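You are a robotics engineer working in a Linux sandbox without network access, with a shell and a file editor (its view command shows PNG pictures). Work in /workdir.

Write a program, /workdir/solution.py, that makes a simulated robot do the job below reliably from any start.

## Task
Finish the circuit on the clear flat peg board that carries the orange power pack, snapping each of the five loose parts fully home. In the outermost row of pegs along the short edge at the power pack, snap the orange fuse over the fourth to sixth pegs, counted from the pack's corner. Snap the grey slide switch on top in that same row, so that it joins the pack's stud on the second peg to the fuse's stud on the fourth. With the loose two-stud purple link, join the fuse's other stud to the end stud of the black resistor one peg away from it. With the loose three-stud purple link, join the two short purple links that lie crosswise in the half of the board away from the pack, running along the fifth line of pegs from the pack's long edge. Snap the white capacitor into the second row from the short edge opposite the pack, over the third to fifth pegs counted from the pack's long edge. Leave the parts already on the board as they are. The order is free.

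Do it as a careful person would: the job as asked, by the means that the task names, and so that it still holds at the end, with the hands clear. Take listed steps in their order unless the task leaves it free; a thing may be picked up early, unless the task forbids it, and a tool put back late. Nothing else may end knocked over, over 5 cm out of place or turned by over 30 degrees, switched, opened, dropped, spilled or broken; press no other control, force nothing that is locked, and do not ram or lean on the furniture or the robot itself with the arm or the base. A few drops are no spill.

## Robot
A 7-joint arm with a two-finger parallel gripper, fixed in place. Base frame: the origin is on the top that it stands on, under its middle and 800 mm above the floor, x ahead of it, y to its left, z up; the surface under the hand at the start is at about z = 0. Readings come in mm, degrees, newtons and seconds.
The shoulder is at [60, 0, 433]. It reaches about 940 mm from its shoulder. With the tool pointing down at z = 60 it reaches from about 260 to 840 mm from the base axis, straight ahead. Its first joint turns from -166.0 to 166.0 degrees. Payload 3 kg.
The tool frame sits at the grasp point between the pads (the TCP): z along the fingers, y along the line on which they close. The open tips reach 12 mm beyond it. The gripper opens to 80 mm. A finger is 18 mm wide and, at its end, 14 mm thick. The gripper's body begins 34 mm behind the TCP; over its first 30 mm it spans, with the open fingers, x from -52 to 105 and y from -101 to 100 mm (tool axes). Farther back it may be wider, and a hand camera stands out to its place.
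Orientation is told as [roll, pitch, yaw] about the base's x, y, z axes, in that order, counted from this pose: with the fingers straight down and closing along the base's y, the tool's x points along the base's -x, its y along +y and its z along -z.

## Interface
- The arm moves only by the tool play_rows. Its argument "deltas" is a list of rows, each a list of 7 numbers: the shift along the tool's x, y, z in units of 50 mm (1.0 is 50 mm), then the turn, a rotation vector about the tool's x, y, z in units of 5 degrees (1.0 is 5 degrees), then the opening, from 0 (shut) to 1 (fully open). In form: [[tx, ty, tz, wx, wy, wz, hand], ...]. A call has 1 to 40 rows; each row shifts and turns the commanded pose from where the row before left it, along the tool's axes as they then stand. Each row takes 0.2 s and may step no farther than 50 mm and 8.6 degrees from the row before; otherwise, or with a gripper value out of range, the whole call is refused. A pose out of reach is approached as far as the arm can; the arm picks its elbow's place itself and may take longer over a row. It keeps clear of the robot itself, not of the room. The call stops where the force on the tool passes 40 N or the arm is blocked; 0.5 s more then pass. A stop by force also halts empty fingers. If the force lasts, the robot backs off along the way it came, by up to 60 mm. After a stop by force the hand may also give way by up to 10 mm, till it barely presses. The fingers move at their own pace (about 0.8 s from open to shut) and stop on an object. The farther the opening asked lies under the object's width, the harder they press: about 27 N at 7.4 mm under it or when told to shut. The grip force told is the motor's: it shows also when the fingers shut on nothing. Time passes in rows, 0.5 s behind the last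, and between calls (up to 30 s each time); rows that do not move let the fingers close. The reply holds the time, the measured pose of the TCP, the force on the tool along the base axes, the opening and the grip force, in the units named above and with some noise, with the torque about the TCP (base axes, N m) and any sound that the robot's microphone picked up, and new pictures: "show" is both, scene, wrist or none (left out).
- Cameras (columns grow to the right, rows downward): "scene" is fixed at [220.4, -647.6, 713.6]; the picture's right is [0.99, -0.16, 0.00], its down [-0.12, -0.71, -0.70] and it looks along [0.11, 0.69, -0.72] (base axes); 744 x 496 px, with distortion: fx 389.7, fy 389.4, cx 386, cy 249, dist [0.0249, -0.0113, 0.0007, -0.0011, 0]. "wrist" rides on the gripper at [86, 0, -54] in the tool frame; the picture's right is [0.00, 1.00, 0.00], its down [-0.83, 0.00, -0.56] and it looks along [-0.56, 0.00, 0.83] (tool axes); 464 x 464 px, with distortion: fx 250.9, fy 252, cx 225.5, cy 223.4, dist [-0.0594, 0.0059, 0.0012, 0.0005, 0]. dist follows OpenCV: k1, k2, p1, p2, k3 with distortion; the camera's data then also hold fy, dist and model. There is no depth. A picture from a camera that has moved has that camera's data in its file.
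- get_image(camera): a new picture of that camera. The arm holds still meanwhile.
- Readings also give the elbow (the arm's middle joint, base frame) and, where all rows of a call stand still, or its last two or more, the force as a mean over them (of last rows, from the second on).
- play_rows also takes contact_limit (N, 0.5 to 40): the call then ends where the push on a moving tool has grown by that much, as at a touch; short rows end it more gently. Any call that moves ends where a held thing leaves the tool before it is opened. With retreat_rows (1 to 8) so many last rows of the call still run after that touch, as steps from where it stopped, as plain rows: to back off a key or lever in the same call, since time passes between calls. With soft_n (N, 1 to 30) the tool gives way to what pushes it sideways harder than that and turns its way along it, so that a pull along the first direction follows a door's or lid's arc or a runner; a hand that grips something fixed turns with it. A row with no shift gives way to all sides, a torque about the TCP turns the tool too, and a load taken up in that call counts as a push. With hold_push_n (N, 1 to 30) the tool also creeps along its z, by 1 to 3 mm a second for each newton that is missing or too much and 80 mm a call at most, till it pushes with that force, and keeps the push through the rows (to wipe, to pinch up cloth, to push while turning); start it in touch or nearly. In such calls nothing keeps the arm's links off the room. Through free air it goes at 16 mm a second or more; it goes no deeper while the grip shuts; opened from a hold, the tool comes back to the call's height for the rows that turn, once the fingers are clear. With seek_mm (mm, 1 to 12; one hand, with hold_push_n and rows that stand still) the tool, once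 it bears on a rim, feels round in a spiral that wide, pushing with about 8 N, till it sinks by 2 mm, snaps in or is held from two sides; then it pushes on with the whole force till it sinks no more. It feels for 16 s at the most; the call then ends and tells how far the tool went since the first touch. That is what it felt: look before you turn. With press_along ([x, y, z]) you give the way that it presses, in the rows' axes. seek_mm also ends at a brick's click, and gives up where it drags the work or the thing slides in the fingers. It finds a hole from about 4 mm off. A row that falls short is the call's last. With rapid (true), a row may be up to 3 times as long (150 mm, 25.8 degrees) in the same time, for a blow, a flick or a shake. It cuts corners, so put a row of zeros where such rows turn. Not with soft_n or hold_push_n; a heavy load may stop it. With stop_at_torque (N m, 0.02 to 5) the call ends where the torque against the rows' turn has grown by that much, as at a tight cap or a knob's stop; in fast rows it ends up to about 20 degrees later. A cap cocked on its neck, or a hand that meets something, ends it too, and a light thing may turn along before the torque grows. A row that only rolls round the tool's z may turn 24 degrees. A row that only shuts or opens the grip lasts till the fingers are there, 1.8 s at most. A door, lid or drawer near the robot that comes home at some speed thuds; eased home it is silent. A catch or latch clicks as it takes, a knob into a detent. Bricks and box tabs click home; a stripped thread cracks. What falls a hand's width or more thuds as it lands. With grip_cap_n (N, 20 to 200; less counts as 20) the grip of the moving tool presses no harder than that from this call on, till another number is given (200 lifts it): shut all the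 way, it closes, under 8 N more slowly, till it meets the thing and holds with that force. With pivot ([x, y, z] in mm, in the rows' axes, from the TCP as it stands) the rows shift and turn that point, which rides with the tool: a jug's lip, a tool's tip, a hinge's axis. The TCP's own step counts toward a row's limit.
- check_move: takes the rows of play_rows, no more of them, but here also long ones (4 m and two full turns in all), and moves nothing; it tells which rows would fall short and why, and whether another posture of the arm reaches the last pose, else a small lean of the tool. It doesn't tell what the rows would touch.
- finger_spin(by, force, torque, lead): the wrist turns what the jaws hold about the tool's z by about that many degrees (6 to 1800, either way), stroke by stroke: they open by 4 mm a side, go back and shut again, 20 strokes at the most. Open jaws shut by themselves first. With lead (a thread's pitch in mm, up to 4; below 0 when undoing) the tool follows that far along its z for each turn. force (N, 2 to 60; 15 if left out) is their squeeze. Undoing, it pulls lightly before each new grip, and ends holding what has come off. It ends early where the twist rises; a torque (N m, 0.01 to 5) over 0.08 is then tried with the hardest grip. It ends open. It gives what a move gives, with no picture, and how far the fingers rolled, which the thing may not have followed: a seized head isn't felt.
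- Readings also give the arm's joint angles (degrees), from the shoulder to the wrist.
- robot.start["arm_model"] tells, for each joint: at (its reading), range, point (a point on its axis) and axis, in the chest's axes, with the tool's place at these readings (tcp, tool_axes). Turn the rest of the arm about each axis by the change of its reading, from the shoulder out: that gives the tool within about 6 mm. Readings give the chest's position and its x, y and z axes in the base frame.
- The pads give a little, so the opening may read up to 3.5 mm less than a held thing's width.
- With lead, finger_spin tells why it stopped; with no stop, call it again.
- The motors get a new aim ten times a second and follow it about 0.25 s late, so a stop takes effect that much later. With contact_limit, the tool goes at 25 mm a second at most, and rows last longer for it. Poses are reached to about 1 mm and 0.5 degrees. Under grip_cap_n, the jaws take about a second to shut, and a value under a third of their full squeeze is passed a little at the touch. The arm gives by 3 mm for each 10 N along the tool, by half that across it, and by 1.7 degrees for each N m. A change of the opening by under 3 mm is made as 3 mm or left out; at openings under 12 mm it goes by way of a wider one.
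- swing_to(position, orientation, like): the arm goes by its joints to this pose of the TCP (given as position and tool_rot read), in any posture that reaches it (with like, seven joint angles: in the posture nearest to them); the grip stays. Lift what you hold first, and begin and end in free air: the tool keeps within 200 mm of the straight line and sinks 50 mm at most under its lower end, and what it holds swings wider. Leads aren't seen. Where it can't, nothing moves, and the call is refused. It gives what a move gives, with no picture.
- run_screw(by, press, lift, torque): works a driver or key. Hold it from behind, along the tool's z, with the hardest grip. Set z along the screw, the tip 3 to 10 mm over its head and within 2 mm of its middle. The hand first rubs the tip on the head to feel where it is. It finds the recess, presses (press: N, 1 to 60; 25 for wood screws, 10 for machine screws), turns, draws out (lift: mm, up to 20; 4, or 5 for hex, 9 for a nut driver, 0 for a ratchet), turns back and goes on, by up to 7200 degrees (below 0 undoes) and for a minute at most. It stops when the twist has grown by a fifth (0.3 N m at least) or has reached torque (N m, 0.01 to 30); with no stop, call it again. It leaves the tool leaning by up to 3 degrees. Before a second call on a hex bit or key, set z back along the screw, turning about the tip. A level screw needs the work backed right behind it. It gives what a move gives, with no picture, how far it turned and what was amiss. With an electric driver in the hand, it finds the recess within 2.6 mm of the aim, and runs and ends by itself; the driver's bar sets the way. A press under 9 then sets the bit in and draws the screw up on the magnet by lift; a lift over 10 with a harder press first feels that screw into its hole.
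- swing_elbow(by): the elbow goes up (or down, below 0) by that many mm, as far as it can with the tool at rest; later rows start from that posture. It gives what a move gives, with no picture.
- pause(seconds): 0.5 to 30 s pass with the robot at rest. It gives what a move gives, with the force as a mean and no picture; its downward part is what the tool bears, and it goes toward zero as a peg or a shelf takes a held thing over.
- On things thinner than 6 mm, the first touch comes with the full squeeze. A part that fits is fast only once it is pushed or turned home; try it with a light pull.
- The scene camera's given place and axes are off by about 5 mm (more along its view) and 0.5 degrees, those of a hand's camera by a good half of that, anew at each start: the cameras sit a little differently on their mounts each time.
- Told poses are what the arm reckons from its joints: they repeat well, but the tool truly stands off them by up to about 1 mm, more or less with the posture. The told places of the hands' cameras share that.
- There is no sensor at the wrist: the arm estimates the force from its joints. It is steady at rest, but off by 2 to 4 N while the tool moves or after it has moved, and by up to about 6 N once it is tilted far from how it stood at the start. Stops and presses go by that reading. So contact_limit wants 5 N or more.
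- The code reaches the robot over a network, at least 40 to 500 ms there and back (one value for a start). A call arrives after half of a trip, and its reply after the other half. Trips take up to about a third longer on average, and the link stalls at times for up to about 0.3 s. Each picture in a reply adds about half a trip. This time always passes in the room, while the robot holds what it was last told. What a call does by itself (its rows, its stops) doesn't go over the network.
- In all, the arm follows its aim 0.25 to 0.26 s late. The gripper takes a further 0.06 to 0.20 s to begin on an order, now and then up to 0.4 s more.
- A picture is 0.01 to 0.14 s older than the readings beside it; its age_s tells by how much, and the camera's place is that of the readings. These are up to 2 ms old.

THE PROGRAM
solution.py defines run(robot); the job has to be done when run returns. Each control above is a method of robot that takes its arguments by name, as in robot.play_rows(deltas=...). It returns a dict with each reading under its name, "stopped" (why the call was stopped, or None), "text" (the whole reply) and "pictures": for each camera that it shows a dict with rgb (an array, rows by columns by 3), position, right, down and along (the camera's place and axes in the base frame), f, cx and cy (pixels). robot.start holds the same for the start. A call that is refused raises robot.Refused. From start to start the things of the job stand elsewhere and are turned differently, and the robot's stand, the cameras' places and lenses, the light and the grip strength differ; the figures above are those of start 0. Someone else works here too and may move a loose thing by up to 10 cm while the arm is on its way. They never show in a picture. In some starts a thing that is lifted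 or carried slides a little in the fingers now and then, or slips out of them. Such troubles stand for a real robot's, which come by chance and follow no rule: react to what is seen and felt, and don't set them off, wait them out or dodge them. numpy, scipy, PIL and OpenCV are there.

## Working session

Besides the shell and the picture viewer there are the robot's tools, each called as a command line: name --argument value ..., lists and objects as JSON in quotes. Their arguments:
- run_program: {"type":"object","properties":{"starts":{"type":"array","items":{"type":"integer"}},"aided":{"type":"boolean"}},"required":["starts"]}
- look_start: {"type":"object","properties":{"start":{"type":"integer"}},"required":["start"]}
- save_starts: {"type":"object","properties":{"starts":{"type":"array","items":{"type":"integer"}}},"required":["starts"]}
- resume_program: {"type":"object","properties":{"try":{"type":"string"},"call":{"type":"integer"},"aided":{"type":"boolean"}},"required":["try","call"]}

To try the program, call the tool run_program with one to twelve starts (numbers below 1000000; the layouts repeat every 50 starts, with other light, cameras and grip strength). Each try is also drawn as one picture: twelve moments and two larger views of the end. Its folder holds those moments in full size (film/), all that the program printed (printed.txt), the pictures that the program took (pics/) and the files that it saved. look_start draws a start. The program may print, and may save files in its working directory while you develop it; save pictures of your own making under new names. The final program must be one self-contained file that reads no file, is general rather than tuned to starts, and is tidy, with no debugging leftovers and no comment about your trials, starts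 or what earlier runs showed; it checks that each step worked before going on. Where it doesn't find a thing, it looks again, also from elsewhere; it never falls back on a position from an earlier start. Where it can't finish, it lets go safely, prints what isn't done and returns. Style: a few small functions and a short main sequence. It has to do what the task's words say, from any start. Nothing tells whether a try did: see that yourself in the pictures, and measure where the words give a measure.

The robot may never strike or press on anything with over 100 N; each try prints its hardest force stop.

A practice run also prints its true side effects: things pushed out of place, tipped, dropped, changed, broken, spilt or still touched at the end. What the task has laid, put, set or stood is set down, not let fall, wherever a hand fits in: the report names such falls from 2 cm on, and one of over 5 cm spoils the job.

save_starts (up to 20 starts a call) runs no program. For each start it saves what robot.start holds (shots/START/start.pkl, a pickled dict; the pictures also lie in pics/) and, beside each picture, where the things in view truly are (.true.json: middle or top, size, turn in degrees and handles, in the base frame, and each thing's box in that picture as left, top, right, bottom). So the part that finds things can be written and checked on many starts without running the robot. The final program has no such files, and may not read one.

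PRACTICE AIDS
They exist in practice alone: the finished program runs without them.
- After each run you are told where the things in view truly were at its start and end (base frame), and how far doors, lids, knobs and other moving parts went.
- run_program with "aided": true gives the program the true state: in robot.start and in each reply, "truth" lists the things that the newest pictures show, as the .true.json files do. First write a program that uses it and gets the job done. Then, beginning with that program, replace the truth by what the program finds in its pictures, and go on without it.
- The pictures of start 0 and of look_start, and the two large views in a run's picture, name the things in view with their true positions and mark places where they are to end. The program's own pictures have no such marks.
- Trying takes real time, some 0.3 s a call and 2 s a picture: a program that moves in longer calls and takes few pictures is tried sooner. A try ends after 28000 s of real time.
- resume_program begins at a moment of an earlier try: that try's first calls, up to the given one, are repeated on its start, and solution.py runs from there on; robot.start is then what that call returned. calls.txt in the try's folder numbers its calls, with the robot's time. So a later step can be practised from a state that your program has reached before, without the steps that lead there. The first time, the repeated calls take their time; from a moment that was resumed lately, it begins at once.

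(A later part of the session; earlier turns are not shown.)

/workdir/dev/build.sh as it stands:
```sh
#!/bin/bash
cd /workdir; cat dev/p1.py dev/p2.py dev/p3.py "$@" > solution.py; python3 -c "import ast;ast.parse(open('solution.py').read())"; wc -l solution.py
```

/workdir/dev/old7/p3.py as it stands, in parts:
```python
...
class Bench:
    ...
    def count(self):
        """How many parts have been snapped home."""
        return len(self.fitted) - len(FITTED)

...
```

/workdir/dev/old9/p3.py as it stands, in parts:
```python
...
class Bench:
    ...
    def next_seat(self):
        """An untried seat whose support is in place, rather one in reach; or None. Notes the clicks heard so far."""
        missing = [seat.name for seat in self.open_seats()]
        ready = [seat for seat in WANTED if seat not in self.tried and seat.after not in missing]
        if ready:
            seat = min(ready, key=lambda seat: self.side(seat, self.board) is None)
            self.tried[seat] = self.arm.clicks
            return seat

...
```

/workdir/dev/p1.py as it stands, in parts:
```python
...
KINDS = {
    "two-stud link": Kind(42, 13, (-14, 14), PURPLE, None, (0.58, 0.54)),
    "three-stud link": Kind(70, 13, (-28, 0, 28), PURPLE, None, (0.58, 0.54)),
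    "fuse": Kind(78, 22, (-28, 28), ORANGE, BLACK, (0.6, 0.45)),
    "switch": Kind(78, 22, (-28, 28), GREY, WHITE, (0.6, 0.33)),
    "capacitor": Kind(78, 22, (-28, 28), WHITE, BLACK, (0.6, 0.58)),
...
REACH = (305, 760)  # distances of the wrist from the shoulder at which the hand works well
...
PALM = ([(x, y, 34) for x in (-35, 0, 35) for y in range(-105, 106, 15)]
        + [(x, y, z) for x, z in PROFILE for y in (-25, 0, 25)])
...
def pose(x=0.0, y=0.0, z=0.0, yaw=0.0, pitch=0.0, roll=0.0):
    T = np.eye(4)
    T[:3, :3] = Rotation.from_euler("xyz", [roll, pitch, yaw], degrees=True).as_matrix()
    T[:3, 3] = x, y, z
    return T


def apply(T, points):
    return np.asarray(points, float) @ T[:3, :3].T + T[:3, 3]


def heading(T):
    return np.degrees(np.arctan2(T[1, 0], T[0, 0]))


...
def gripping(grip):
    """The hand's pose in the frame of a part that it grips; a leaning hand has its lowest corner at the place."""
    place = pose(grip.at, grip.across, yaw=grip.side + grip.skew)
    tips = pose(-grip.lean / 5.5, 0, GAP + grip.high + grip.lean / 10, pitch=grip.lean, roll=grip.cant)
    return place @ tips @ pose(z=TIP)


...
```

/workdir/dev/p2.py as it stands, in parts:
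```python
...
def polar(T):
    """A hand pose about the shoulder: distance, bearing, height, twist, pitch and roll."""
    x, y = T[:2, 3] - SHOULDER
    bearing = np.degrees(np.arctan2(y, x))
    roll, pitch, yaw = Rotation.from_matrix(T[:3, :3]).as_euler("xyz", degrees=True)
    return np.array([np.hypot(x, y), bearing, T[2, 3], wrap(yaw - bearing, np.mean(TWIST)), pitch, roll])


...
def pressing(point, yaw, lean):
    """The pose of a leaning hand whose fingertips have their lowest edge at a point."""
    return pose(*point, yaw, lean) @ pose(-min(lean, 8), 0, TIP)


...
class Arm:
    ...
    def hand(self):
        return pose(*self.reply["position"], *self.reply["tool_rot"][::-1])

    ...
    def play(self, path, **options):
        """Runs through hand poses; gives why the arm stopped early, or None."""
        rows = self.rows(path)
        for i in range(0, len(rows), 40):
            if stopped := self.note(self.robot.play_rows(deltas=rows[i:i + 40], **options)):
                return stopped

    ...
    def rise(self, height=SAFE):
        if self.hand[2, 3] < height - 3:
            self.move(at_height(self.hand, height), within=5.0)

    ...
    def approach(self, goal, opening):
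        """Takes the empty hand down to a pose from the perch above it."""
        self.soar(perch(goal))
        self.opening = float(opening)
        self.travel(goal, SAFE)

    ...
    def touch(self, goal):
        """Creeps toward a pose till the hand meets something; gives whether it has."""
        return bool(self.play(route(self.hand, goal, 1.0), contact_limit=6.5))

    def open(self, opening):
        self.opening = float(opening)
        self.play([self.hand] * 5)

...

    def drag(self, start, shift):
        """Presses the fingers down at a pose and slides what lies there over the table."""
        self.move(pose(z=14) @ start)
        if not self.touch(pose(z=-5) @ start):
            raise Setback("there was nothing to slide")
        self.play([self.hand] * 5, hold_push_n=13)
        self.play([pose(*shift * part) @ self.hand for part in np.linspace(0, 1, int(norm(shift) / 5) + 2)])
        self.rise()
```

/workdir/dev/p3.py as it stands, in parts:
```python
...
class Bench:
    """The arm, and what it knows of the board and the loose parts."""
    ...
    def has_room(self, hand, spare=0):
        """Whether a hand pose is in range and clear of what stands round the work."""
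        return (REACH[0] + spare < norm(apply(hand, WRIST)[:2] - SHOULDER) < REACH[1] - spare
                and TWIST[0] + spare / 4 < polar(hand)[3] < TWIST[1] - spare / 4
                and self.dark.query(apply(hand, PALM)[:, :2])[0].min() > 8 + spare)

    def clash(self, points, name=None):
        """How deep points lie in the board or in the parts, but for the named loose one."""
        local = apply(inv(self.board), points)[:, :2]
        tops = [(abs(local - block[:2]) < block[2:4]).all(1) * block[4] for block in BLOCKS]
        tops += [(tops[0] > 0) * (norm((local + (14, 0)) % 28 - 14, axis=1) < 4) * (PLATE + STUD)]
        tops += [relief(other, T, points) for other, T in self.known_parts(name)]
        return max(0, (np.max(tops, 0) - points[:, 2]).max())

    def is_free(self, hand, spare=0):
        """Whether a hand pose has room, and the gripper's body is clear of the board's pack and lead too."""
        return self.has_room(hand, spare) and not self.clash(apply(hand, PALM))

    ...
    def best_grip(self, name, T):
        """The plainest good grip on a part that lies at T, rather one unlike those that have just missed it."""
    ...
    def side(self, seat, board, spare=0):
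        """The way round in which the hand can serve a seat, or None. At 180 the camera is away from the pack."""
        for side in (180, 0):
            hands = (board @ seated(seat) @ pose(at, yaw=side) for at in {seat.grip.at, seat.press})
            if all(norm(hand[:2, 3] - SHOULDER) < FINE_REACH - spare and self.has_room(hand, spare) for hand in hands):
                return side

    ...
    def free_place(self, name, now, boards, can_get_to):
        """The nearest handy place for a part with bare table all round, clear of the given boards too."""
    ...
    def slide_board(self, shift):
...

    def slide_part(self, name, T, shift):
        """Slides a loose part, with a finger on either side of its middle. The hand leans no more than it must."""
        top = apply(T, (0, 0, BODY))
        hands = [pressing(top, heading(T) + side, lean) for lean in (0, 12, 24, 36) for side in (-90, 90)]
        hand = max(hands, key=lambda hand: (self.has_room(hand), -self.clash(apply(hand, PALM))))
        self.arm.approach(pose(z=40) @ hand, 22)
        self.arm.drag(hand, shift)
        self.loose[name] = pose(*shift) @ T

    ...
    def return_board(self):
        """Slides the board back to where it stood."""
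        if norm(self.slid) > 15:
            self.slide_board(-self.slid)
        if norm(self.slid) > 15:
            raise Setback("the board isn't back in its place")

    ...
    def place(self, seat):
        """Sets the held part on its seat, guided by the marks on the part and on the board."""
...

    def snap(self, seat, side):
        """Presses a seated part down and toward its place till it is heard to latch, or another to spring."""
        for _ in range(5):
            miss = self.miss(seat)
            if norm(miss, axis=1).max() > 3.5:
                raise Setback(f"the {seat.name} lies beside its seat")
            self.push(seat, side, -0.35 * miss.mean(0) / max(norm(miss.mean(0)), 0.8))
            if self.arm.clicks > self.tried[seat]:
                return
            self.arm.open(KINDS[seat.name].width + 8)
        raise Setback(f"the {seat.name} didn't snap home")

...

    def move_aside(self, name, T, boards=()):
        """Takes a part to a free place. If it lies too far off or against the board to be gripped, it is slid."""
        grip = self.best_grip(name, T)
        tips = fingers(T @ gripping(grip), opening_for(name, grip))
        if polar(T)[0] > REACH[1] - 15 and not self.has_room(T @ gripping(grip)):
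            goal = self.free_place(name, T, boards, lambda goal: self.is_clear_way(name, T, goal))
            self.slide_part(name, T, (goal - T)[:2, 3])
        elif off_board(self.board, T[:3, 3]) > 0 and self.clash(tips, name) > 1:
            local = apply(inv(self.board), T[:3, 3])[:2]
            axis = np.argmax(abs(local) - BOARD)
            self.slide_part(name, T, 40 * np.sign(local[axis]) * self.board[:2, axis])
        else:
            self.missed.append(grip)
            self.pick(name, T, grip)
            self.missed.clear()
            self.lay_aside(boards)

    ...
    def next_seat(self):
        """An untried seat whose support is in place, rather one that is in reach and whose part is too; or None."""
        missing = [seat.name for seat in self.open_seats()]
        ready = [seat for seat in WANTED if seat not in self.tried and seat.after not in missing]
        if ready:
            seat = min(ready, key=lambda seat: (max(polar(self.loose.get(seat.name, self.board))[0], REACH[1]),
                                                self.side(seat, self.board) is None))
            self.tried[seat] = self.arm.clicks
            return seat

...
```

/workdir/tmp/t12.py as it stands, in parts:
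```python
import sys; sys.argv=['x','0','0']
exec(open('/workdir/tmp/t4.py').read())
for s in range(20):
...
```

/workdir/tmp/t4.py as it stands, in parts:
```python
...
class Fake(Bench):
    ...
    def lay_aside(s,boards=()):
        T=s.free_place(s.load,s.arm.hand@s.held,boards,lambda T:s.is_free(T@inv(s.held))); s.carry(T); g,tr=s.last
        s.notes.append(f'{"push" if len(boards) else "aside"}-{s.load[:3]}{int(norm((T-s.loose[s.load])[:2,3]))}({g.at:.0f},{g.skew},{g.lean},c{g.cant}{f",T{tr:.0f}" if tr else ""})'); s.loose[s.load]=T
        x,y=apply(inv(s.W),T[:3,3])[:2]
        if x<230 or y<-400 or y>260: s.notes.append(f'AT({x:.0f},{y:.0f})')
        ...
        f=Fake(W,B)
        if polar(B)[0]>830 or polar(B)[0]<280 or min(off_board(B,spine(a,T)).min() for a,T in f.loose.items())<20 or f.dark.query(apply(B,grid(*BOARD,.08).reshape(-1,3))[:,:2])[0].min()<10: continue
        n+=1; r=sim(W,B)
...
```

```bash
cd /workdir; grep -n "" runs/069_start72/log.txt | sed -n '/#24[0-9] /,/#353 /p' | grep -vE "soar|travel|swing|refine board" | cut -d: -f2- | sed 's/stops so far.*//; s/mean force.*//' | cut -c1-215 | head -130
```

```text
#240 fit/snap/push/open t366.9 [413.6, 583.3, 51.9] [-0.1, 0.0, -27.7] F [-0.4, -1.1, -0.6] w 0.0 22.6  
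#241 fit/snap/push/move t367.8 [413.0, 584.7, 51.3] [-0.1, 0.0, -27.7] F [-0.3, -1.0, -0.5] w 0.0 23.0 
#242 fit/snap/push/move t368.8 [412.5, 583.7, 39.1] [-0.1, 0.1, -27.7] F [0.8, -0.4, 0.0] w 0.0 23.0 
#243 snap/push/press/touch t370.8 [413.0, 584.5, 35.6] [-0.1, 0.0, -27.2] F [-0.8, -0.4, 2.2] w 0.0 23.4 stopped in row 7: the force on the tool changed by as much as was asked; the commanded pose now lies
#244 fit/snap/push/press t371.8 [412.8, 584.6, 35.4] [0.0, 0.0, -27.2] F [0.1, -0.6, 4.7] w 0.0 23.1 
#245 fit/snap/push/press t372.7 [412.8, 584.9, 35.2] [0.1, -0.1, -27.3] F [-0.5, -2.1, 7.2] w 0.0 22.6 
#246 fit/snap/push/press t373.7 [412.8, 585.0, 35.1] [0.1, -0.1, -27.3] F [-1.2, -2.8, 9.2] w 0.0 23.1 
#247 fit/snap/push/press t374.6 [412.8, 585.3, 34.9] [0.3, -0.1, -27.3] F [-0.1, -3.1, 12.0] w 0.0 22.9 
#248 fit/snap/push/press t375.6 [412.5, 585.2, 34.8] [0.4, -0.1, -27.3] F [0.5, -2.5, 13.7] w 0.0 22.7 
#249 fit/snap/push/press t376.6 [412.4, 584.5, 33.9] [0.5, -0.2, -27.3] F [2.7, -2.9, 14.5] w 0.0 22.9  heard: snap
#250 fit/snap/push/press t377.9 [413.1, 583.8, 49.8] [0.0, 0.0, -27.2] F [-1.2, -0.3, 0.8] w 0.0 23.2 
#251 persist/free_hand t378.7 [413.4, 584.1, 50.1] [0.0, 0.0, -27.2] F [-1.2, -0.4, 0.7] w 0.0 22.8  
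#252 persist/free_hand/rise/move t379.9 [413.2, 584.2, 95.8] [0.0, 0.0, -27.2] F [0.3, 0.0, 0.1] w 0.0 23.0 
#253 persist/free_hand t380.6 [413.1, 584.3, 94.9] [0.0, 0.0, -27.2] F [-0.2, 0.2, 0.3] w 0.0 23.2  
#256 fit/locate/look_from/look PIC wrist
   seen capacitor [(1.6, [130.0, 810.0, 0.0, 0.0])]
#260 move_aside/slide_part/drag/move t393.5 [130.9, 811.9, 35.4] [0.1, 24.2, -90.1] F [-2.0, -1.8, 0.9] w 22.0 0.1 
#261 move_aside/slide_part/drag/touch t397.9 [130.4, 812.8, 22.2] [0.0, 24.1, -90.0] F [-1.0, 0.1, 2.4] w 22.0 0.1 stopped in row 19: the force on the tool changed by as much as was asked; the commanded pose now lie
#262 fetch/move_aside/slide_part/drag t399.4 [131.3, 816.8, 22.1] [0.0, 24.4, -90.0] F [-0.9, -5.4, 12.0] w 22.0 0.3  
#263 fetch/move_aside/slide_part/drag t401.4 [129.4, 793.4, 15.1] [0.0, 24.1, -90.0] F [-0.2, -0.7, 1.1] w 22.0 0.0 stopped in row 7: the force on the tool passed its limit at 40 N (the readings are from after the s
#264 slide_part/drag/rise/move t402.7 [130.3, 793.0, 95.6] [0.0, 24.1, -90.0] F [-0.2, -1.8, 1.2] w 22.0 0.1  
#267 fetch/locate/look_from/look PIC wrist
   seen capacitor [(1.55, [130.0, 813.0, 0.0, 0.0])]
#271 move_aside/slide_part/drag/move t414.3 [130.3, 816.0, 34.6] [-0.1, 23.7, -90.1] F [-0.1, -1.7, 1.2] w 22.0 0.1  
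#272 move_aside/slide_part/drag/touch t418.8 [130.0, 816.5, 22.2] [-0.2, 24.2, -90.1] F [-0.5, -2.4, -0.3] w 22.0 0.1 stopped in row 19: the force on the tool changed by as much as was asked; the commanded pose now 
#273 fetch/move_aside/slide_part/drag t420.4 [131.0, 820.7, 22.0] [-0.1, 24.4, -90.0] F [-0.6, -6.9, 10.5] w 22.0 0.0  
#274 fetch/move_aside/slide_part/drag t422.1 [125.8, 805.8, 22.1] [0.1, 24.7, -90.1] F [-0.4, -0.6, 1.1] w 22.0 0.2 stopped in row 6: the force on the tool passed its limit at 40 N (the readings are from after the s
#275 slide_part/drag/rise/move t423.6 [125.7, 805.6, 95.3] [0.1, 24.8, -90.2] F [-1.2, -1.0, 0.5] w 22.0 0.0  
#278 fetch/locate/look_from/look PIC wrist
   seen capacitor [(1.55, [126.0, 807.0, 0.0, 0.0])]
#282 move_aside/slide_part/drag/move t435.4 [126.5, 810.1, 35.2] [-0.1, 24.2, -90.0] F [-1.2, -0.1, 0.0] w 22.0 0.1  
#283 move_aside/slide_part/drag/touch t439.4 [126.1, 810.3, 22.3] [-0.1, 24.2, -90.1] F [-1.3, -0.1, 1.7] w 22.0 0.0 stopped in row 17: the force on the tool changed by as much as was asked; the commanded pose now l
#284 fetch/move_aside/slide_part/drag t441.0 [127.0, 814.4, 21.9] [-0.1, 24.4, -90.1] F [-0.5, -4.5, 12.3] w 22.0 0.1  
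#285 fetch/move_aside/slide_part/drag t445.2 [126.4, 733.4, 15.1] [0.0, 24.1, -90.0] F [-1.1, -0.1, 1.7] w 22.0 0.1  
#286 slide_part/drag/rise/move t446.6 [125.9, 732.7, 94.6] [0.0, 24.1, -90.1] F [-2.3, -1.0, 1.3] w 22.0 0.0  
#289 fetch/locate/look_from/look PIC wrist
   seen capacitor [(1.56, [127.0, 810.0, 0.0, 0.0])]
#293 move_aside/slide_part/drag/move t458.2 [127.2, 812.7, 35.8] [0.1, 23.9, -90.1] F [0.1, -1.2, 0.0] w 22.0 0.1  
#294 move_aside/slide_part/drag/touch t462.0 [126.5, 813.3, 22.2] [0.0, 24.4, -89.6] F [-0.5, -0.6, 2.1] w 22.0 0.0 stopped in row 16: the force on the tool changed by as much as was asked; the commanded pose now li
#295 fetch/move_aside/slide_part/drag t463.6 [126.9, 817.2, 21.8] [-0.1, 24.6, -89.6] F [-1.5, -6.1, 12.0] w 22.0 0.2  
#296 fetch/move_aside/slide_part/drag t465.1 [127.4, 804.9, 21.6] [0.3, 24.8, -89.6] F [-1.2, -1.3, 1.6] w 22.0 0.1 stopped in row 5: the force on the tool passed its limit at 40 N (the readings are from after the s
#297 slide_part/drag/rise/move t466.5 [126.7, 805.2, 95.3] [0.3, 24.9, -89.6] F [-1.3, -0.9, -0.5] w 22.0 0.1  
#300 fetch/locate/look_from/look PIC wrist
   seen capacitor [(1.6, [127.0, 809.0, 0.0, 0.0])]
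#304 move_aside/slide_part/drag/move t478.2 [127.1, 810.9, 34.7] [0.2, 23.9, -89.6] F [-2.4, -0.9, 0.5] w 22.0 0.1  
#305 move_aside/slide_part/drag/touch t482.6 [127.2, 811.7, 22.1] [0.1, 23.9, -90.2] F [-1.6, -0.4, 1.0] w 22.0 0.1 stopped in row 19: the force on the tool changed by as much as was asked; the commanded pose now li
#306 fetch/move_aside/slide_part/drag t484.1 [127.4, 815.7, 21.7] [0.0, 24.2, -90.1] F [-0.3, -4.6, 11.7] w 22.0 0.0  
#307 fetch/move_aside/slide_part/drag t488.3 [126.4, 734.3, 15.2] [0.2, 24.0, -90.1] F [-2.4, 0.5, 0.9] w 22.0 0.0  
#308 slide_part/drag/rise/move t489.6 [126.5, 733.5, 94.2] [0.2, 23.9, -90.1] F [-1.5, 0.4, 0.6] w 22.0 0.1  
#311 fetch/locate/look_from/look PIC wrist
   seen capacitor [(1.57, [128.0, 810.0, 0.0, 0.0])]
#315 move_aside/slide_part/drag/move t501.3 [127.3, 812.2, 35.4] [0.0, 23.9, -90.3] F [0.2, -2.1, 0.9] w 22.0 0.0  
#316 move_aside/slide_part/drag/touch t505.5 [127.9, 813.1, 22.3] [0.0, 24.0, -89.8] F [-0.7, -3.4, 1.7] w 22.0 0.0 stopped in row 18: the force on the tool changed by as much as was asked; the commanded pose now li
#317 fetch/move_aside/slide_part/drag t507.0 [128.0, 816.7, 22.0] [0.0, 24.2, -89.7] F [-1.7, -7.4, 10.1] w 22.0 0.1  
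#318 fetch/move_aside/slide_part/drag t511.2 [127.6, 735.3, 15.3] [0.1, 24.0, -89.7] F [-1.1, 0.9, -0.8] w 22.0 0.1  
#319 slide_part/drag/rise/move t512.6 [128.0, 735.1, 94.5] [0.0, 24.0, -89.7] F [-0.9, -0.7, -1.3] w 22.0 0.0  
#322 fetch/locate/look_from/look PIC wrist
   seen capacitor [(1.58, [128.0, 811.0, 0.0, 0.0])]
#326 move_aside/slide_part/drag/move t524.2 [128.0, 814.6, 35.7] [-0.1, 24.0, -90.1] F [-2.1, -1.3, 0.9] w 22.0 0.1  
#327 move_aside/slide_part/drag/touch t528.6 [128.1, 815.3, 22.1] [-0.1, 24.0, -90.1] F [-0.4, -0.5, 1.8] w 22.0 0.0 stopped in row 19: the force on the tool changed by as much as was asked; the commanded pose now l
#328 fetch/move_aside/slide_part/drag t530.2 [128.4, 819.0, 22.2] [0.0, 24.3, -90.1] F [-0.5, -5.0, 11.4] w 22.0 0.1  
#329 fetch/move_aside/slide_part/drag t531.6 [126.6, 812.4, 21.5] [0.2, 24.5, -89.8] F [0.1, 0.3, 1.5] w 22.0 0.0 stopped in row 5: the force on the tool passed its limit at 40 N (the readings are from after the st 
#330 slide_part/drag/rise/move t532.9 [127.6, 812.0, 94.4] [0.2, 24.5, -89.9] F [-0.6, -1.9, 0.2] w 22.0 0.0  
#333 fetch/locate/look_from/look PIC wrist
   seen capacitor [(1.58, [128.0, 817.0, 0.0, 0.0])]
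#337 move_aside/slide_part/drag/move t544.8 [126.8, 819.3, 35.2] [0.1, 24.2, -89.8] F [-2.0, 0.7, 1.5] w 22.0 0.0  
#338 move_aside/slide_part/drag/touch t549.0 [127.1, 820.3, 22.5] [0.0, 24.1, -90.3] F [-1.5, -1.7, 2.7] w 22.0 0.0 stopped in row 18: the force on the tool changed by as much as was asked; the commanded pose now li
#339 fetch/move_aside/slide_part/drag t550.5 [127.6, 823.1, 21.9] [0.0, 24.2, -90.3] F [-1.8, -6.1, 12.2] w 22.0 0.3  
#340 fetch/move_aside/slide_part/drag t555.1 [126.1, 733.2, 16.4] [0.0, 24.1, -90.2] F [-0.3, -1.5, 0.4] w 22.0 0.1  
#341 slide_part/drag/rise/move t556.6 [126.8, 733.6, 94.6] [0.0, 24.1, -90.3] F [-1.8, -0.7, -0.2] w 22.0 0.0  
#344 fetch/locate/look_from/look PIC wrist
   seen capacitor [(1.54, [127.0, 813.0, 0.0, 0.0])]
!! SETBACK the capacitor can't be brought to hand
#345 persist/free_hand t562.3 [127.3, 726.5, 149.7] [-0.1, 0.0, 174.7] F [-1.0, -1.4, 0.3] w 22.0 0.1  
#347 search_closely/search_closely/look_from/look PIC wrist
#349 search_closely/search_closely/look_from/look PIC wrist
#351 search_closely/search_closely/look_from/look PIC wrist
#353 search_closely/search_closely/look_from/look PIC wrist
```

```bash
cd /workdir; for d in 069_start72 069_start122; do grep -E "slide_board|refine board.*/3[0-9]'\] $|SETBACK the board" runs/$d/log.txt | grep -vE "soar|travel|swing|PIC" | grep -B1 -A1 "slide_board" | sed 's/stops so far.*//; s/mean force.*//' | cut -c1-215; echo; done
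```

```text
   refine board [ 39.54 807.32   0.    89.83   0.     0.  ] d [-0.68  0.46  0.   -0.17  0.    0.  ] ['0/32'] 
#77 fit/bring_in_reach/slide_board/open t158.6 [476.7, 629.2, 76.8] [0.1, 4.1, -127.5] F [-0.3, -1.0, -0.1] w 0.0 21.5  
#78 bring_in_reach/slide_board/drag/move t159.8 [477.8, 629.2, 30.1] [0.1, 3.9, -127.0] F [0.0, -0.5, 0.8] w 0.0 21.1 
#79 bring_in_reach/slide_board/drag/touch t164.0 [478.2, 629.1, 18.7] [0.2, 4.2, -127.0] F [-0.8, -1.1, 2.3] w 0.0 21.1 stopped in row 18: the force on the tool changed by as much as was asked; the commanded pose no
#80 fit/bring_in_reach/slide_board/drag t165.5 [478.8, 630.0, 17.3] [0.3, 4.4, -127.0] F [-2.8, -4.6, 13.9] w 0.0 20.5  
#81 fit/bring_in_reach/slide_board/drag t173.1 [359.8, 512.8, 17.6] [0.2, 4.7, -127.0] F [2.9, 3.0, 8.6] w 0.0 21.2 
#82 slide_board/drag/rise/move t174.5 [358.8, 510.8, 90.0] [0.1, 4.2, -127.0] F [1.5, -1.4, 0.0] w 0.0 21.0 
#83 slide_board/drag/rise/move t175.4 [359.3, 513.0, 94.5] [0.1, 4.2, -127.0] F [1.4, -3.0, -0.6] w 0.0 21.5 
   refine board [436.16 540.16   0.    62.32   0.     0.  ] d [-5.25  1.41  0.    2.32  0.    0.  ] ['32/32'] 
#518 persist/return_board/slide_board/open t934.1 [358.3, 512.3, 75.6] [-0.1, 3.3, -126.9] F [0.7, 1.1, 1.1] w 0.0 21.0  
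#519 return_board/slide_board/drag/move t935.2 [357.6, 512.3, 31.0] [-0.1, 3.3, -126.9] F [-0.3, -1.2, 2.7] w 0.0 21.7  
#520 return_board/slide_board/drag/touch t939.1 [357.1, 511.9, 18.7] [0.1, 3.6, -127.2] F [-0.2, -0.5, 4.2] w 0.0 21.0 stopped in row 17: the force on the tool changed by as much as was asked; the commanded pose now
#521 persist/return_board/slide_board/drag t940.7 [357.2, 512.3, 17.2] [0.0, 3.7, -127.2] F [-1.7, -3.2, 11.8] w 0.0 21.6  
#522 persist/return_board/slide_board/drag t948.1 [476.8, 625.5, 17.6] [-0.1, 3.6, -127.3] F [-4.1, -3.3, 8.8] w 0.0 21.2  
#523 slide_board/drag/rise/move t949.5 [476.0, 624.5, 90.6] [0.1, 3.6, -127.3] F [-0.5, -0.9, 0.2] w 0.0 20.5  
   refine board [558.31 635.88   0.    51.57   0.     0.  ] d [-1.18  1.21  0.    1.57  0.    0.  ] ['37/37'] 
!! SETBACK the board isn't back in its place
#533 persist/return_board/slide_board/open t960.8 [478.4, 625.5, 77.2] [0.2, 6.3, -128.1] F [-0.6, -1.7, 0.4] w 0.0 23.7  
#534 return_board/slide_board/drag/move t962.0 [478.6, 625.2, 30.7] [0.2, 6.7, -128.6] F [-0.6, -0.8, 0.7] w 0.0 23.4  
#535 return_board/slide_board/drag/touch t966.0 [479.2, 626.8, 19.2] [0.0, 6.5, -128.2] F [-0.4, -1.1, 2.1] w 0.0 23.3 stopped in row 17: the force on the tool changed by as much as was asked; the commanded pose now
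#536 persist/return_board/slide_board/drag t967.5 [480.2, 627.7, 17.7] [-0.2, 6.7, -128.2] F [-3.5, -3.4, 12.9] w 0.0 23.3  
#537 persist/return_board/slide_board/drag t969.1 [480.2, 644.3, 17.4] [-0.1, 6.7, -128.4] F [1.3, -6.5, 12.8] w 0.0 23.0  
#538 slide_board/drag/rise/move t970.5 [477.6, 644.5, 88.4] [0.0, 6.5, -128.2] F [-0.8, -0.2, -0.5] w 0.0 23.5  
#539 slide_board/drag/rise/move t971.4 [480.5, 643.7, 95.1] [0.0, 6.5, -128.2] F [-0.4, -1.1, -0.1] w 0.0 23.3  
   refine board [559.1  652.17   0.    51.24   0.     0.  ] d [-0.45  0.8   0.    1.24  0.    0.  ] ['32/32'] 

   refine board [556.32 652.57   0.    61.08   0.     0.  ] d [-2.81 -1.99  0.    1.08  0.    0.  ] ['32/32'] 
#58 fit/bring_in_reach/slide_board/open t127.0 [477.4, 629.7, 76.1] [0.2, 4.2, -127.5] F [-1.0, 0.2, 0.3] w 0.0 24.5  
#59 bring_in_reach/slide_board/drag/move t128.3 [477.0, 628.6, 31.1] [0.2, 4.2, -127.0] F [-1.0, -0.1, -0.1] w 0.0 24.4 
#60 bring_in_reach/slide_board/drag/touch t132.3 [476.9, 628.8, 18.8] [0.0, 3.8, -127.0] F [-0.9, -1.9, 1.2] w 0.0 24.6 stopped in row 16: the force on the tool changed by as much as was asked; the commanded pose no
#61 fit/bring_in_reach/slide_board/drag t134.0 [478.0, 629.9, 17.0] [0.0, 4.1, -127.0] F [-3.4, -4.2, 11.8] w 0.0 24.2  
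#62 fit/bring_in_reach/slide_board/drag t141.7 [359.6, 511.5, 17.1] [0.0, 4.4, -126.9] F [1.8, 2.0, 9.0] w 0.0 24.4 
#63 slide_board/drag/rise/move t143.2 [358.3, 510.1, 90.5] [-0.1, 3.8, -127.0] F [-1.5, -0.1, -0.2] w 0.0 24.6 
   refine board [435.54 540.45   0.    63.22   0.     0.  ] d [ 0.21  0.6   0.   -1.78  0.    0.  ] ['31/32'] 
#367 persist/return_board/slide_board/open t638.2 [361.3, 511.3, 76.6] [0.3, 3.8, -127.4] F [-0.3, -0.5, 0.9] w 0.0 28.4  
#368 return_board/slide_board/drag/move t639.5 [361.7, 511.5, 30.2] [-0.5, 3.7, -127.5] F [-0.4, -0.5, 1.0] w 0.0 28.2  
#369 return_board/slide_board/drag/touch t643.5 [361.2, 510.9, 18.6] [-0.1, 4.1, -127.5] F [-1.5, 0.0, 2.2] w 0.0 27.7 stopped in row 16: the force on the tool changed by as much as was asked; the commanded pose now
#370 persist/return_board/slide_board/drag t645.2 [361.7, 511.6, 17.2] [0.0, 4.2, -127.5] F [-4.0, -3.8, 12.1] w 0.0 28.3  
#371 persist/return_board/slide_board/drag t650.5 [433.0, 582.9, 18.6] [0.0, 4.3, -127.6] F [-0.3, 0.8, 5.3] w 0.2 1.7 stopped in row 23: the force on the tool passed its limit at 40 N (the readings are from after t
#372 slide_board/drag/rise/move t652.0 [432.8, 581.7, 93.7] [0.0, 4.2, -127.6] F [0.0, -0.9, 0.2] w 0.0 0.1  
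!! SETBACK the board isn't back in its place
#381 persist/return_board/slide_board/open t663.8 [432.6, 584.8, 76.0] [0.2, 4.4, -127.9] F [-1.6, -1.5, -0.3] w 0.0 27.6  
#382 return_board/slide_board/drag/move t665.1 [432.5, 583.8, 30.6] [-0.2, 4.5, -128.5] F [-0.5, -0.5, 0.7] w 0.0 28.5  
#383 return_board/slide_board/drag/touch t669.4 [433.3, 585.2, 19.1] [0.2, 4.2, -127.9] F [-0.5, 0.4, 1.9] w 0.0 28.0 stopped in row 18: the force on the tool changed by as much as was asked; the commanded pose now 
#384 persist/return_board/slide_board/drag t671.1 [434.3, 586.1, 17.5] [0.2, 4.3, -128.0] F [-2.0, -3.7, 11.2] w 0.0 27.9  
#385 persist/return_board/slide_board/drag t674.7 [480.2, 630.7, 17.3] [0.3, 4.3, -128.0] F [-3.3, -2.9, 11.6] w 0.0 28.4  
#386 slide_board/drag/rise/move t676.2 [479.8, 629.8, 89.3] [0.2, 4.2, -127.9] F [-0.6, -0.6, 0.6] w 0.0 27.8  
#387 slide_board/drag/rise/move t677.3 [480.5, 630.9, 95.3] [0.2, 4.2, -127.9] F [-1.1, -1.3, -0.5] w 0.0 27.9  
   refine board [556.92 652.57   0.    58.85   0.     0.  ] d [ 0.95 -0.51  0.   -1.15  0.    0.  ] ['32/34'] 
```

```bash
cd /workdir; grep -n "" runs/069_start72/log.txt | sed -n '/#445 /,/#511 /p' | grep -vE "swing|refine board|PIC" | cut -d: -f2- | sed 's/stops so far.*//; s/mean force.*//' | cut -c1-235 | grep -B7 -A1 SETBACK
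```

```text
#445 persist/free_hand t775.5 [108.8, 726.5, 150.1] [0.1, -0.2, 176.1] F [-0.5, -0.9, -1.0] w 22.0 0.1  
   ON BOARD capacitor [104.6 822.2  -0.4  15.5  -0.3] rel [ 96. 424.  -0. -47.] 
!! SETBACK there is no room for the capacitor
#454 persist/free_hand t799.5 [100.4, 728.9, 239.7] [-0.3, 0.1, -3.0] F [0.4, -0.5, 0.5] w 22.0 0.0  
--
#475 slide_part/drag/rise/move t844.5 [99.0, 812.8, 95.4] [0.1, 24.0, -73.1] F [-0.2, -0.3, 0.5] w 22.0 0.1  
#476 locate/look_from/soar/move t846.1 [95.0, 728.6, 149.5] [-0.2, 0.2, -73.4] F [-0.1, 1.3, -0.2] w 22.0 0.1  
   seen capacitor [(1.44, [94.0, 825.0, 0.0, 24.0])]
#480 slide_part/approach/travel/move t854.5 [93.0, 796.4, 111.7] [0.0, -0.1, -66.1] F [1.0, -0.1, 0.4] w 22.0 0.2  out of reach, approached as far as the arm can: row 3 (row 3: the arm is stretched; short by 5.0 mm and 0.0 degrees) 
#481 slide_part/approach/travel/move t855.2 [92.6, 796.7, 111.9] [0.2, -0.1, -66.0] F [0.5, 0.1, 0.4] w 22.0 0.1  out of reach, approached as far as the arm can: row 1 (row 1: the arm is stretched; short by 33.0 mm and 0.0 degrees) 
#482 slide_part/approach/travel/move t856.0 [92.2, 796.5, 111.4] [0.1, -0.1, -66.0] F [0.5, 0.1, 0.4] w 22.0 0.0  out of reach, approached as far as the arm can: row 1 (row 1: the arm is stretched; short by 33.0 mm and 0.0 degrees) 
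#483 slide_part/approach/travel/move t856.8 [92.2, 796.5, 111.5] [0.1, -0.1, -66.0] F [0.5, 0.0, 0.4] w 22.0 0.0  out of reach, approached as far as the arm can: row 1 (row 1: the arm is stretched; short by 33.0 mm and 0.0 degrees) 
!! SETBACK a pose is out of reach
#484 persist/free_hand t857.5 [92.2, 796.5, 111.5] [0.1, -0.1, -66.0] F [0.5, 0.0, 0.4] w 22.0 0.0  
#485 search_closely/look_from/soar/move t859.2 [90.4, 729.1, 149.8] [0.2, 0.0, -66.0] F [-1.7, 1.2, 0.4] w 22.0 0.0  
   ON BOARD capacitor [ 93.5 826.2  -0.7  25.2  -0.4] rel [ 95. 436.  -1. -37.] 
!! SETBACK there is no room for the capacitor
#494 persist/free_hand t882.9 [89.4, 729.1, 239.8] [-0.2, 0.0, -2.0] F [0.2, -0.2, 0.1] w 22.0 0.1  
   seen capacitor [(1.47, [94.0, 825.0, 0.0, 24.0])]
#498 slide_part/approach/travel/move t893.5 [91.4, 796.9, 111.5] [0.0, 0.1, -66.1] F [-0.6, 1.6, -1.3] w 22.0 0.1  out of reach, approached as far as the arm can: row 3 (row 3: the arm is stretched; short by 4.0 mm and 0.0 degrees) 
#499 slide_part/approach/travel/move t894.3 [91.7, 797.0, 111.4] [0.0, 0.1, -66.1] F [-0.9, 1.5, -1.1] w 22.0 0.1  out of reach, approached as far as the arm can: row 1 (row 1: the arm is stretched; short by 33.0 mm and 0.0 degrees) 
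#500 slide_part/approach/travel/move t895.0 [91.7, 796.9, 111.4] [0.0, 0.1, -66.1] F [-0.8, 1.5, -1.1] w 22.0 0.0  out of reach, approached as far as the arm can: row 1 (row 1: the arm is stretched; short by 33.0 mm and 0.0 degrees) 
#501 slide_part/approach/travel/move t895.8 [91.7, 796.9, 111.4] [0.0, 0.1, -66.1] F [-0.8, 1.5, -1.1] w 22.0 0.0  out of reach, approached as far as the arm can: row 1 (row 1: the arm is stretched; short by 33.0 mm and 0.0 degrees) 
!! SETBACK a pose is out of reach
#502 persist/free_hand t896.6 [91.7, 796.9, 111.4] [0.0, 0.1, -66.1] F [-0.8, 1.5, -1.2] w 22.0 0.0  
```

```bash
cd /workdir; cp dev/old9/p3.py dev/p3.py; python3 - <<'E'
def sub(f,a,b):
    s=open(f).read(); assert s.count(a)==1,(f,a,s.count(a)); open(f,'w').write(s.replace(a,b))
p1,p2,p3='dev/p1.py','dev/p2.py','dev/p3.py'
sub(p3,'''        """An untried seat whose support is in place, rather one in reach; or None. Notes the clicks heard so far."""
''','''        """An untried seat whose support is in place, rather one that is in reach and whose part is too; or None."""
''')
sub(p3,'''            seat = min(ready, key=lambda seat: self.side(seat, self.board) is None)
''','''            seat = min(ready, key=lambda seat: (max(polar(self.loose.get(seat.name, self.board))[0], REACH[1]),
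                                                self.side(seat, self.board) is None))
''')
sub(p3,'''        """Slides the board back to where it stood."""
        if norm(self.slid) > 15:
            self.slide_board(-self.slid)
''','''        """Slides the board back to where it stood. That goes in stages, because it turns when it is pushed far."""
        for _ in range(3):
            if norm(self.slid) > 15:
                self.slide_board(-self.slid / np.ceil(norm(self.slid) / 120))
''')
sub(p3,'''    def move_aside(self, name, T, boards=()):
        """Takes a part to a free place."""
        grip = self.best_grip(name, T)
''','''    def draw_near(self, name, T):
        """Rakes a part that lies too far off into reach, with the leaning fingers set down behind it."""
        distance, bearing, _, twist, _, _ = polar(T)
        skew = twist % 180 - 90
        behind = KINDS[name].width / 2 + 6 + 0.4 * max(abs(skew) - 15, 0)
        way = pose(*T[:2, 3], 3.5, bearing + 180 + np.clip(skew, -15, 15))
        start = pressing(apply(way, (-behind, 0, 0)), heading(way), 36)
        shift = (distance + 20 - REACH[1]) * way[:2, 0]
        self.arm.approach(pose(z=12) @ start, 0)
        self.arm.touch(start)
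        self.arm.slide(shift)
        self.loose[name] = pose(*shift) @ T

    def move_aside(self, name, T, boards=()):
        """Takes a part to a free place."""
        grip = self.best_grip(name, T)
        if polar(T)[0] > REACH[1] and not self.has_room(T @ gripping(grip)):
            return self.draw_near(name, T)
''')
sub(p2,'''    def drag(self, start, shift):''','''    def slide(self, shift):
        """Shifts the hand slowly over the table, then lifts it."""
        self.play([pose(*shift * part) @ self.hand for part in np.linspace(0, 1, int(norm(shift) / 5) + 2)])
        self.rise()

    def drag(self, start, shift):''')
sub(p2,'''hold_push_n=13)
        self.play([pose(*shift * part) @ self.hand for part in np.linspace(0, 1, int(norm(shift) / 5) + 2)])
        self.rise()
''','''hold_push_n=13)
        self.slide(shift)
''')
t='tmp/t4.py'
sub(t,"T=s.free_place(s.load,s.arm.hand@s.held,boards,lambda T:s.is_free(T@inv(s.held)));","T=s.free_place(boards);")
s=open(t).read(); a=s.index("    def slide_part"); b=s.index("    def snap(")
s=s[:a]+'''    def draw_near(s,n,T):
        s.arm.approach=s.arm.slide=lambda *a:None
        s.arm.touch=lambda h: s.notes.append(f'DRAW-{n[:3]}{polar(h).round()}clash{s.clash(apply(h,PALM)):.0f}'+'FAIL'*(not s.has_room(h)))
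        Bench.draw_near(s,n,T)
        x,y=apply(inv(s.W),s.loose[n][:3,3])[:2]; s.notes.append(f'at({x:.0f},{y:.0f})')
'''+s[b:]
s=s.replace("if polar(B)[0]>830 or","if polar(f.loose['capacitor'])[0]>835 or polar(B)[0]>830 or")
open(t,'w').write(s)
E
python3 tmp/t4.py 2>&1 | tail -25 | cut -c1-200 | grep -E "DRAW|FAIL|DARK|c-?5|B.*B.*B"; python3 tmp/t4.py 2 100 far 2>&1 | sed 's/np.int64//g' | cut -c1-230 | grep -E "FAIL|DARK|DRAW"; dev/build.sh dev/dbg.py dev/x8.py; sed -i 's/^ONLY = .*/ONLY = ("capacitor",)/' dev/x8.py; dev/build.sh dev/dbg.py dev/x8.py
```

```text
3 push-cap72(0,0,0,c5) B80/l0/o91 B80/l0/o91 (1s)
4 B206/l10/o93 B103/l0/o56 B103/l10/o93 (2s)
5 cap@0 B166/l0/o56 fus@0 swi@0 B83/l0/o56 B83/l0/o56 (1s)
6 B166/l14/o71 aside-cap39(0,0,0,c-5) B83/l0/o69 B83/l14/o71 (2s)
8 B148/l1/o56 B74/l0/o56 B74/l1/o56 (1s)
11 B136/l0/o91 B68/l15/o84 B68/l0/o91 (1s)
14 push-thr133(0,0,0,c0) AT(199,63) B160/l8/o90 aside-cap42(0,0,0,c-5) B80/l7/o73 B80/l8/o90 (1s)
20 cap@0 B130/l0/o56 fus@0 swi@0 B65/l0/o56 B65/l0/o56 (1s)
22 push-thr125(0,0,0,c0) AT(160,10) B169/l4/o82 DRAW-cap[829.  85.  18. 185.  36.   0.]clash0 at(487,170) B84/l0/o56 B84/l4/o82 (2s)
((-250), (350), 0, (-90)) [ 370. -235.    0.  138.] B202/l0/o84 DRAW-cap[835.  82.  18. 188.  36.   0.]clash0 at(481,170) B101/l16/o83 B101/l0/o84 (1s)
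((-250), (300), 0, (-90)) [ 403. -265.    0. -166.] B240/l3/o93 aside-thr60(21,0,12,c0) DRAW-cap[829.  85.  18. 185.  36.   0.]clash0 at(487,170) B80/l5/o72 B80/l0/o91 B80/l3/o93 (2s)
((-250), (300), 0, (-90)) [512. -69.   0. -33.] push-thr102(0,0,0,c0) AT(180,0) B170/l8/o86 aside-thr50(0,0,0,c0) AT(170,50) DRAW-cap[829.  85.  18. 185.  36.   0.]clash0 at(487,170) B85/l0/o69 B85/l12/o103 (2s)
((-300), (300), 0, (-45)) [ 390. -242.    0.   37.] push-thr110(0,0,0,c0) B218/l0/o101 DRAW-cap[839.  39.  18. 186.  36.   0.]clash0 at(478,170) B109/l0/o56 B109/l0/o101 (2s)
((-250), (300), 0, (-90)) [ 500. -108.    0.   -5.] push-thr164(0,0,0,c0) AT(170,80) B240/l0/o95 fus@0 swi@0 DRAW-cap[829.  85.  18. 185.  36.   0.]clash0 at(487,170) cap@0 B120/l0/o69 B120/l0/o95 (2s)
((-250), (300), 0, (-90)) [ 347. -281.    0.   57.] B191/l11/o89 DRAW-cap[829.  85.  18. 185.  36.   0.]clash0 at(487,170) B95/l0/o56 B95/l11/o89 (1s)
((-250), (350), 0, (-45)) [ 367. -238.    0.  118.] B191/l0/o89 DRAW-cap[796.  35.  18. 190.  36.   0.]clash0 at(520,170) B95/l0/o56 B95/l0/o91 (2s)
((-300), (350), 0, (-45)) [463. -86.   0.  83.] push-thr161(0,0,0,c0) B242/l15/o84 DRAW-cap[845.  36.  18. 189.  36.   0.]clash0 at(471,170) B80/l0/o69 B80/l0/o79 B80/l15/o84 (2s)
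((-250), (300), 0, (-90)) [ 440.  -87.    0. -164.] push-thr98(0,0,0,c0) AT(180,-90) B102/l0/o91 DRAW-cap[829.  85.  18. 185.  36.   0.]clash0 at(487,170) B102/l0/o91 (1s)
((-250), (300), 0, (-90)) [ 415. -109.    0.  -26.] push-thr143(0,0,0,c0) AT(140,10) B155/l4/o56 fus@0 swi@0 DRAW-cap[829.  85.  18. 185.  36.   0.]clash0 at(487,170) B77/l0/o56 B77/l4/o56 (2s)
((-250), (300), 0, (-90)) [ 443. -206.    0. -147.] push-thr150(0,0,0,c0) B183/l14/o90 aside-thr72(-24,0,32,c0) DRAW-cap[829.  85.  18. 185.  36.   0.]clash0 at(487,170) B91/l12/o73 B91/l14/o90 (2s)
((-300), (300), 0, (-45)) [460. -55.   0.  12.] push-thr183(0,0,0,c0) AT(93,-99) push-two70(0,0,0,c0) B197/l0/o69 fus@0 swi@0 DRAW-cap[839.  39.  18. 186.  36.   0.]clash0 at(478,170) cap@0 B98/l0/o69 B98/l0/o69 (2s)
((-300), (300), 0, (-45)) [ 426. -159.    0.  -24.] push-thr155(0,0,0,c0) AT(136,28) B166/l0/o69 fus@0 swi@0 DRAW-cap[839.  39.  18. 186.  36.   0.]clash0 at(478,170) B83/l0/o56 B83/l0/o69 (2s)
((-250), (300), 0, (-90)) [ 461. -121.    0.  153.] push-thr89(0,0,0,c0) AT(190,-10) B114/l0/o84 DRAW-cap[829.  85.  18. 185.  36.   0.]clash0 at(487,170) B114/l0/o84 (2s)
((-300), (300), 0, (-45)) [505. -52.   0. -78.] push-thr160(0,0,0,c0) AT(157,63) B191/l16/o74 aside-two59(15,0,0,c0) two@0 aside-thr78(0,0,32,c0) AT(79,70) thr@0 DRAW-cap[839.  39.  18. 186.  36.   0.]clash0 at(478,170) B95/l0/o69
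((-250), (350), 0, (-90)) [504. -39.   0. -93.] two@0 push-thr102(0,0,0,c0) AT(220,-140) B183/l16/o107 thr@0 DRAW-cap[835.  82.  18. 188.  36.   0.]clash0 at(481,170) aside-cap31(0,0,0,c0) B91/l1/o69 B91/l16/o107 (2s)
((-250), (300), 0, (-90)) [514.  -2.   0. -77.] two@0 DRAW-cap[829.  85.  18. 185.  36.   0.]clash0 at(487,170) B214/l14/o75 thr@0 aside-cap189(12,0,0,c0) B107/l0/o69 B107/l14/o75 (1s)
((-250), (350), 0, (-45)) [ 412. -244.    0.  -39.] push-thr117(0,0,0,c0) AT(164,-1) B170/l8/o80 aside-thr20(0,0,0,c0) AT(150,14) DRAW-cap[796.  35.  18. 190.  36.   0.]clash0 at(520,170) B85/l2/o56 B85/l8/o80 (3s)
((-300), (300), 0, (-45)) [ 503.  -39.    0. -177.] push-thr98(0,0,0,c0) AT(171,-50) push-two64(0,0,0,c0) B162/l0/o91 DRAW-cap[839.  39.  18. 186.  36.   0.]clash0 at(478,170) B81/l0/o91 B81/l0/o91 (3s)
((-250), (300), 0, (-90)) [ 356. -267.    0. -138.] B200/l0/o84 aside-thr22(3,0,0,c0) DRAW-cap[829.  85.  18. 185.  36.   0.]clash0 at(487,170) B100/l0/o63 B100/l0/o84 (1s)
((-300), (300), 0, (-45)) [ 425. -166.    0.   99.] B264/l16/o86 DRAW-cap[839.  39.  18. 186.  36.   0.]clash0 at(478,170) B88/l0/o56 B88/l0/o56 B88/l16/o85 (2s)
((-250), (300), 0, (-90)) [ 468. -148.    0.   72.] push-thr148(0,0,0,c0) B221/l16/o69 DRAW-cap[829.  85.  18. 185.  36.   0.]clash0 at(487,170) B110/l0/o63 B110/l16/o69 (2s)
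((-250), (300), 0, (-90)) [ 388. -232.    0.   59.] push-thr106(0,0,0,c0) B192/l14/o91 DRAW-cap[829.  85.  18. 185.  36.   0.]clash0 at(487,170) B96/l0/o56 B96/l14/o91 (2s)
((-300), (300), 0, (-45)) [ 358. -281.    0.  -21.] B219/l0/o89 fus@0 swi@0 DRAW-cap[839.  39.  18. 186.  36.   0.]clash0 at(478,170) B109/l0/o69 B109/l0/o89 (2s)
((-300), (300), 0, (-45)) [497. -60.   0. -95.] two@0 push-thr128(0,0,0,c0) B183/l16/o107 thr@0 DRAW-cap[839.  39.  18. 186.  36.   0.]clash0 at(478,170) B91/l1/o69 B91/l16/o107 (1s)
((-250), (300), 0, (-90)) [496. -93.   0. 161.] push-thr70(0,0,0,c0) AT(200,-40) B121/l0/o84 DRAW-cap[829.  85.  18. 185.  36.   0.]clash0 at(487,170) B60/l0/o84 B60/l0/o84 (2s)
((-250), (350), 0, (-90)) [ 347. -228.    0.   17.] push-thr128(0,0,0,c0) B197/l0/o69 fus@0 swi@0 DRAW-cap[835.  82.  18. 188.  36.   0.]clash0 at(481,170) cap@0 B98/l0/o56 B98/l0/o69 (2s)
((-250), (350), 0, (-90)) [ 379. -251.    0. -146.] push-thr134(0,0,0,c0) B197/l16/o91 aside-thr53(0,0,24,c0) DRAW-cap[835.  82.  18. 188.  36.   0.]clash0 at(481,170) B98/l10/o73 B98/l16/o91 (2s)
((-250), (300), 0, (-90)) [ 483. -141.    0.  -89.] push-thr156(0,0,0,c0) AT(170,70) B183/l16/o95 aside-two63(9,0,24,c0) two@0 aside-thr72(0,0,24,c0) AT(100,90) thr@0 DRAW-cap[829.  85.  18. 185.  36.   0.]clash0 at(487,170) B91/l
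((-300), (300), 0, (-45)) [ 463. -113.    0.    9.] push-thr160(0,0,0,c0) AT(164,70) B240/l0/o79 fus@0 swi@0 DRAW-cap[839.  39.  18. 186.  36.   0.]clash0 at(478,170) cap@0 B80/l0/o69 B80/l0/o69 B80/l0/o79 (2s)
1352 solution.py
1352 solution.py
```

resume_program --try "runs/069_start72" --call 253 --aided true

```text
start 72: the program ran to its end; ended at 650 s after 137 calls; force stops 0; side effects: work board was pushed out of place; picture: runs/070_start72/film.png
truly, at the start (base frame, mm): circuit board middle [555.0, 654.0, 4.0], turned 61.0 degrees; slide switch module middle [130.0, 650.0, 5.0], turned 0.0 degrees; fuse module middle [130.0, 730.0, 5.0], turned 0.0 degrees; short link middle [230.0, 520.0, 5.0], turned 0.0 degrees; capacitor module middle [130.0, 810.0, 6.0], turned 0.0 degrees
truly, at the end (base frame, mm): circuit board middle [438.0, 540.0, 4.0], turned 63.0 degrees; capacitor module middle [351.0, 585.0, 10.0], turned 63.0 degrees; upper medium link middle [413.0, 584.0, 17.0], turned -117.0 degrees; short link middle [395.0, 610.0, 10.0], turned 63.0 degrees; short link middle [432.0, 559.0, 10.0], turned 63.0 degrees; tapped resistor middle [412.0, 522.0, 10.0], turned 63.0 degrees; tapped resistor middle [451.0, 596.0, 10.0], turned 63.0 degrees; short link middle [450.0, 503.0, 17.0], turned 63.0 degrees; short link middle [488.0, 577.0, 17.0], turned 63.0 degrees; lower medium link middle [462.0, 496.0, 10.0], turned 63.0 degrees; tapped resistor middle [513.0, 533.0, 10.0], turned 63.0 degrees; short link middle [480.0, 471.0, 10.0], turned 63.0 degrees; jack plug middle [469.0, 433.0, 35.0], turned 63.0 degrees; resistor module middle [526.0, 558.0, 10.0], turned 63.0 degrees; short link middle [525.0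, 526.0, 17.0], turned 63.0 degrees; power pack middle [493.0, 433.0, 16.0], turned 63.0 degrees
truly, parts that move: fan turns from 0 (shut) to 360 (open) degrees: -0 at the start, -0 to -0 on the way, -0 at the end; fan key slides from 0 (shut) to 3 (open) mm: -0 at the start, -0 to -0 on the way, -0 at the end; dimmer knob turns from 0 (shut) to 270 (open) degrees: 0 at the start, 0 to 0 on the way, 0 at the end; lamp switch slides from 0 (shut) to 6 (open) mm: -0 at the start, -0 to -0 on the way, -0 at the end; main switch slides from 0 (shut) to 6 (open) mm: 0 at the start, 0 to 0 on the way, 0 at the end
fitted ['fuse', 'switch', 'two-stud link', 'three-stud link']
Fitted: the fuse.
Fitted: the switch.
Fitted: the capacitor.
Fitted: the two-stud link.
Fitted: the three-stud link.
```

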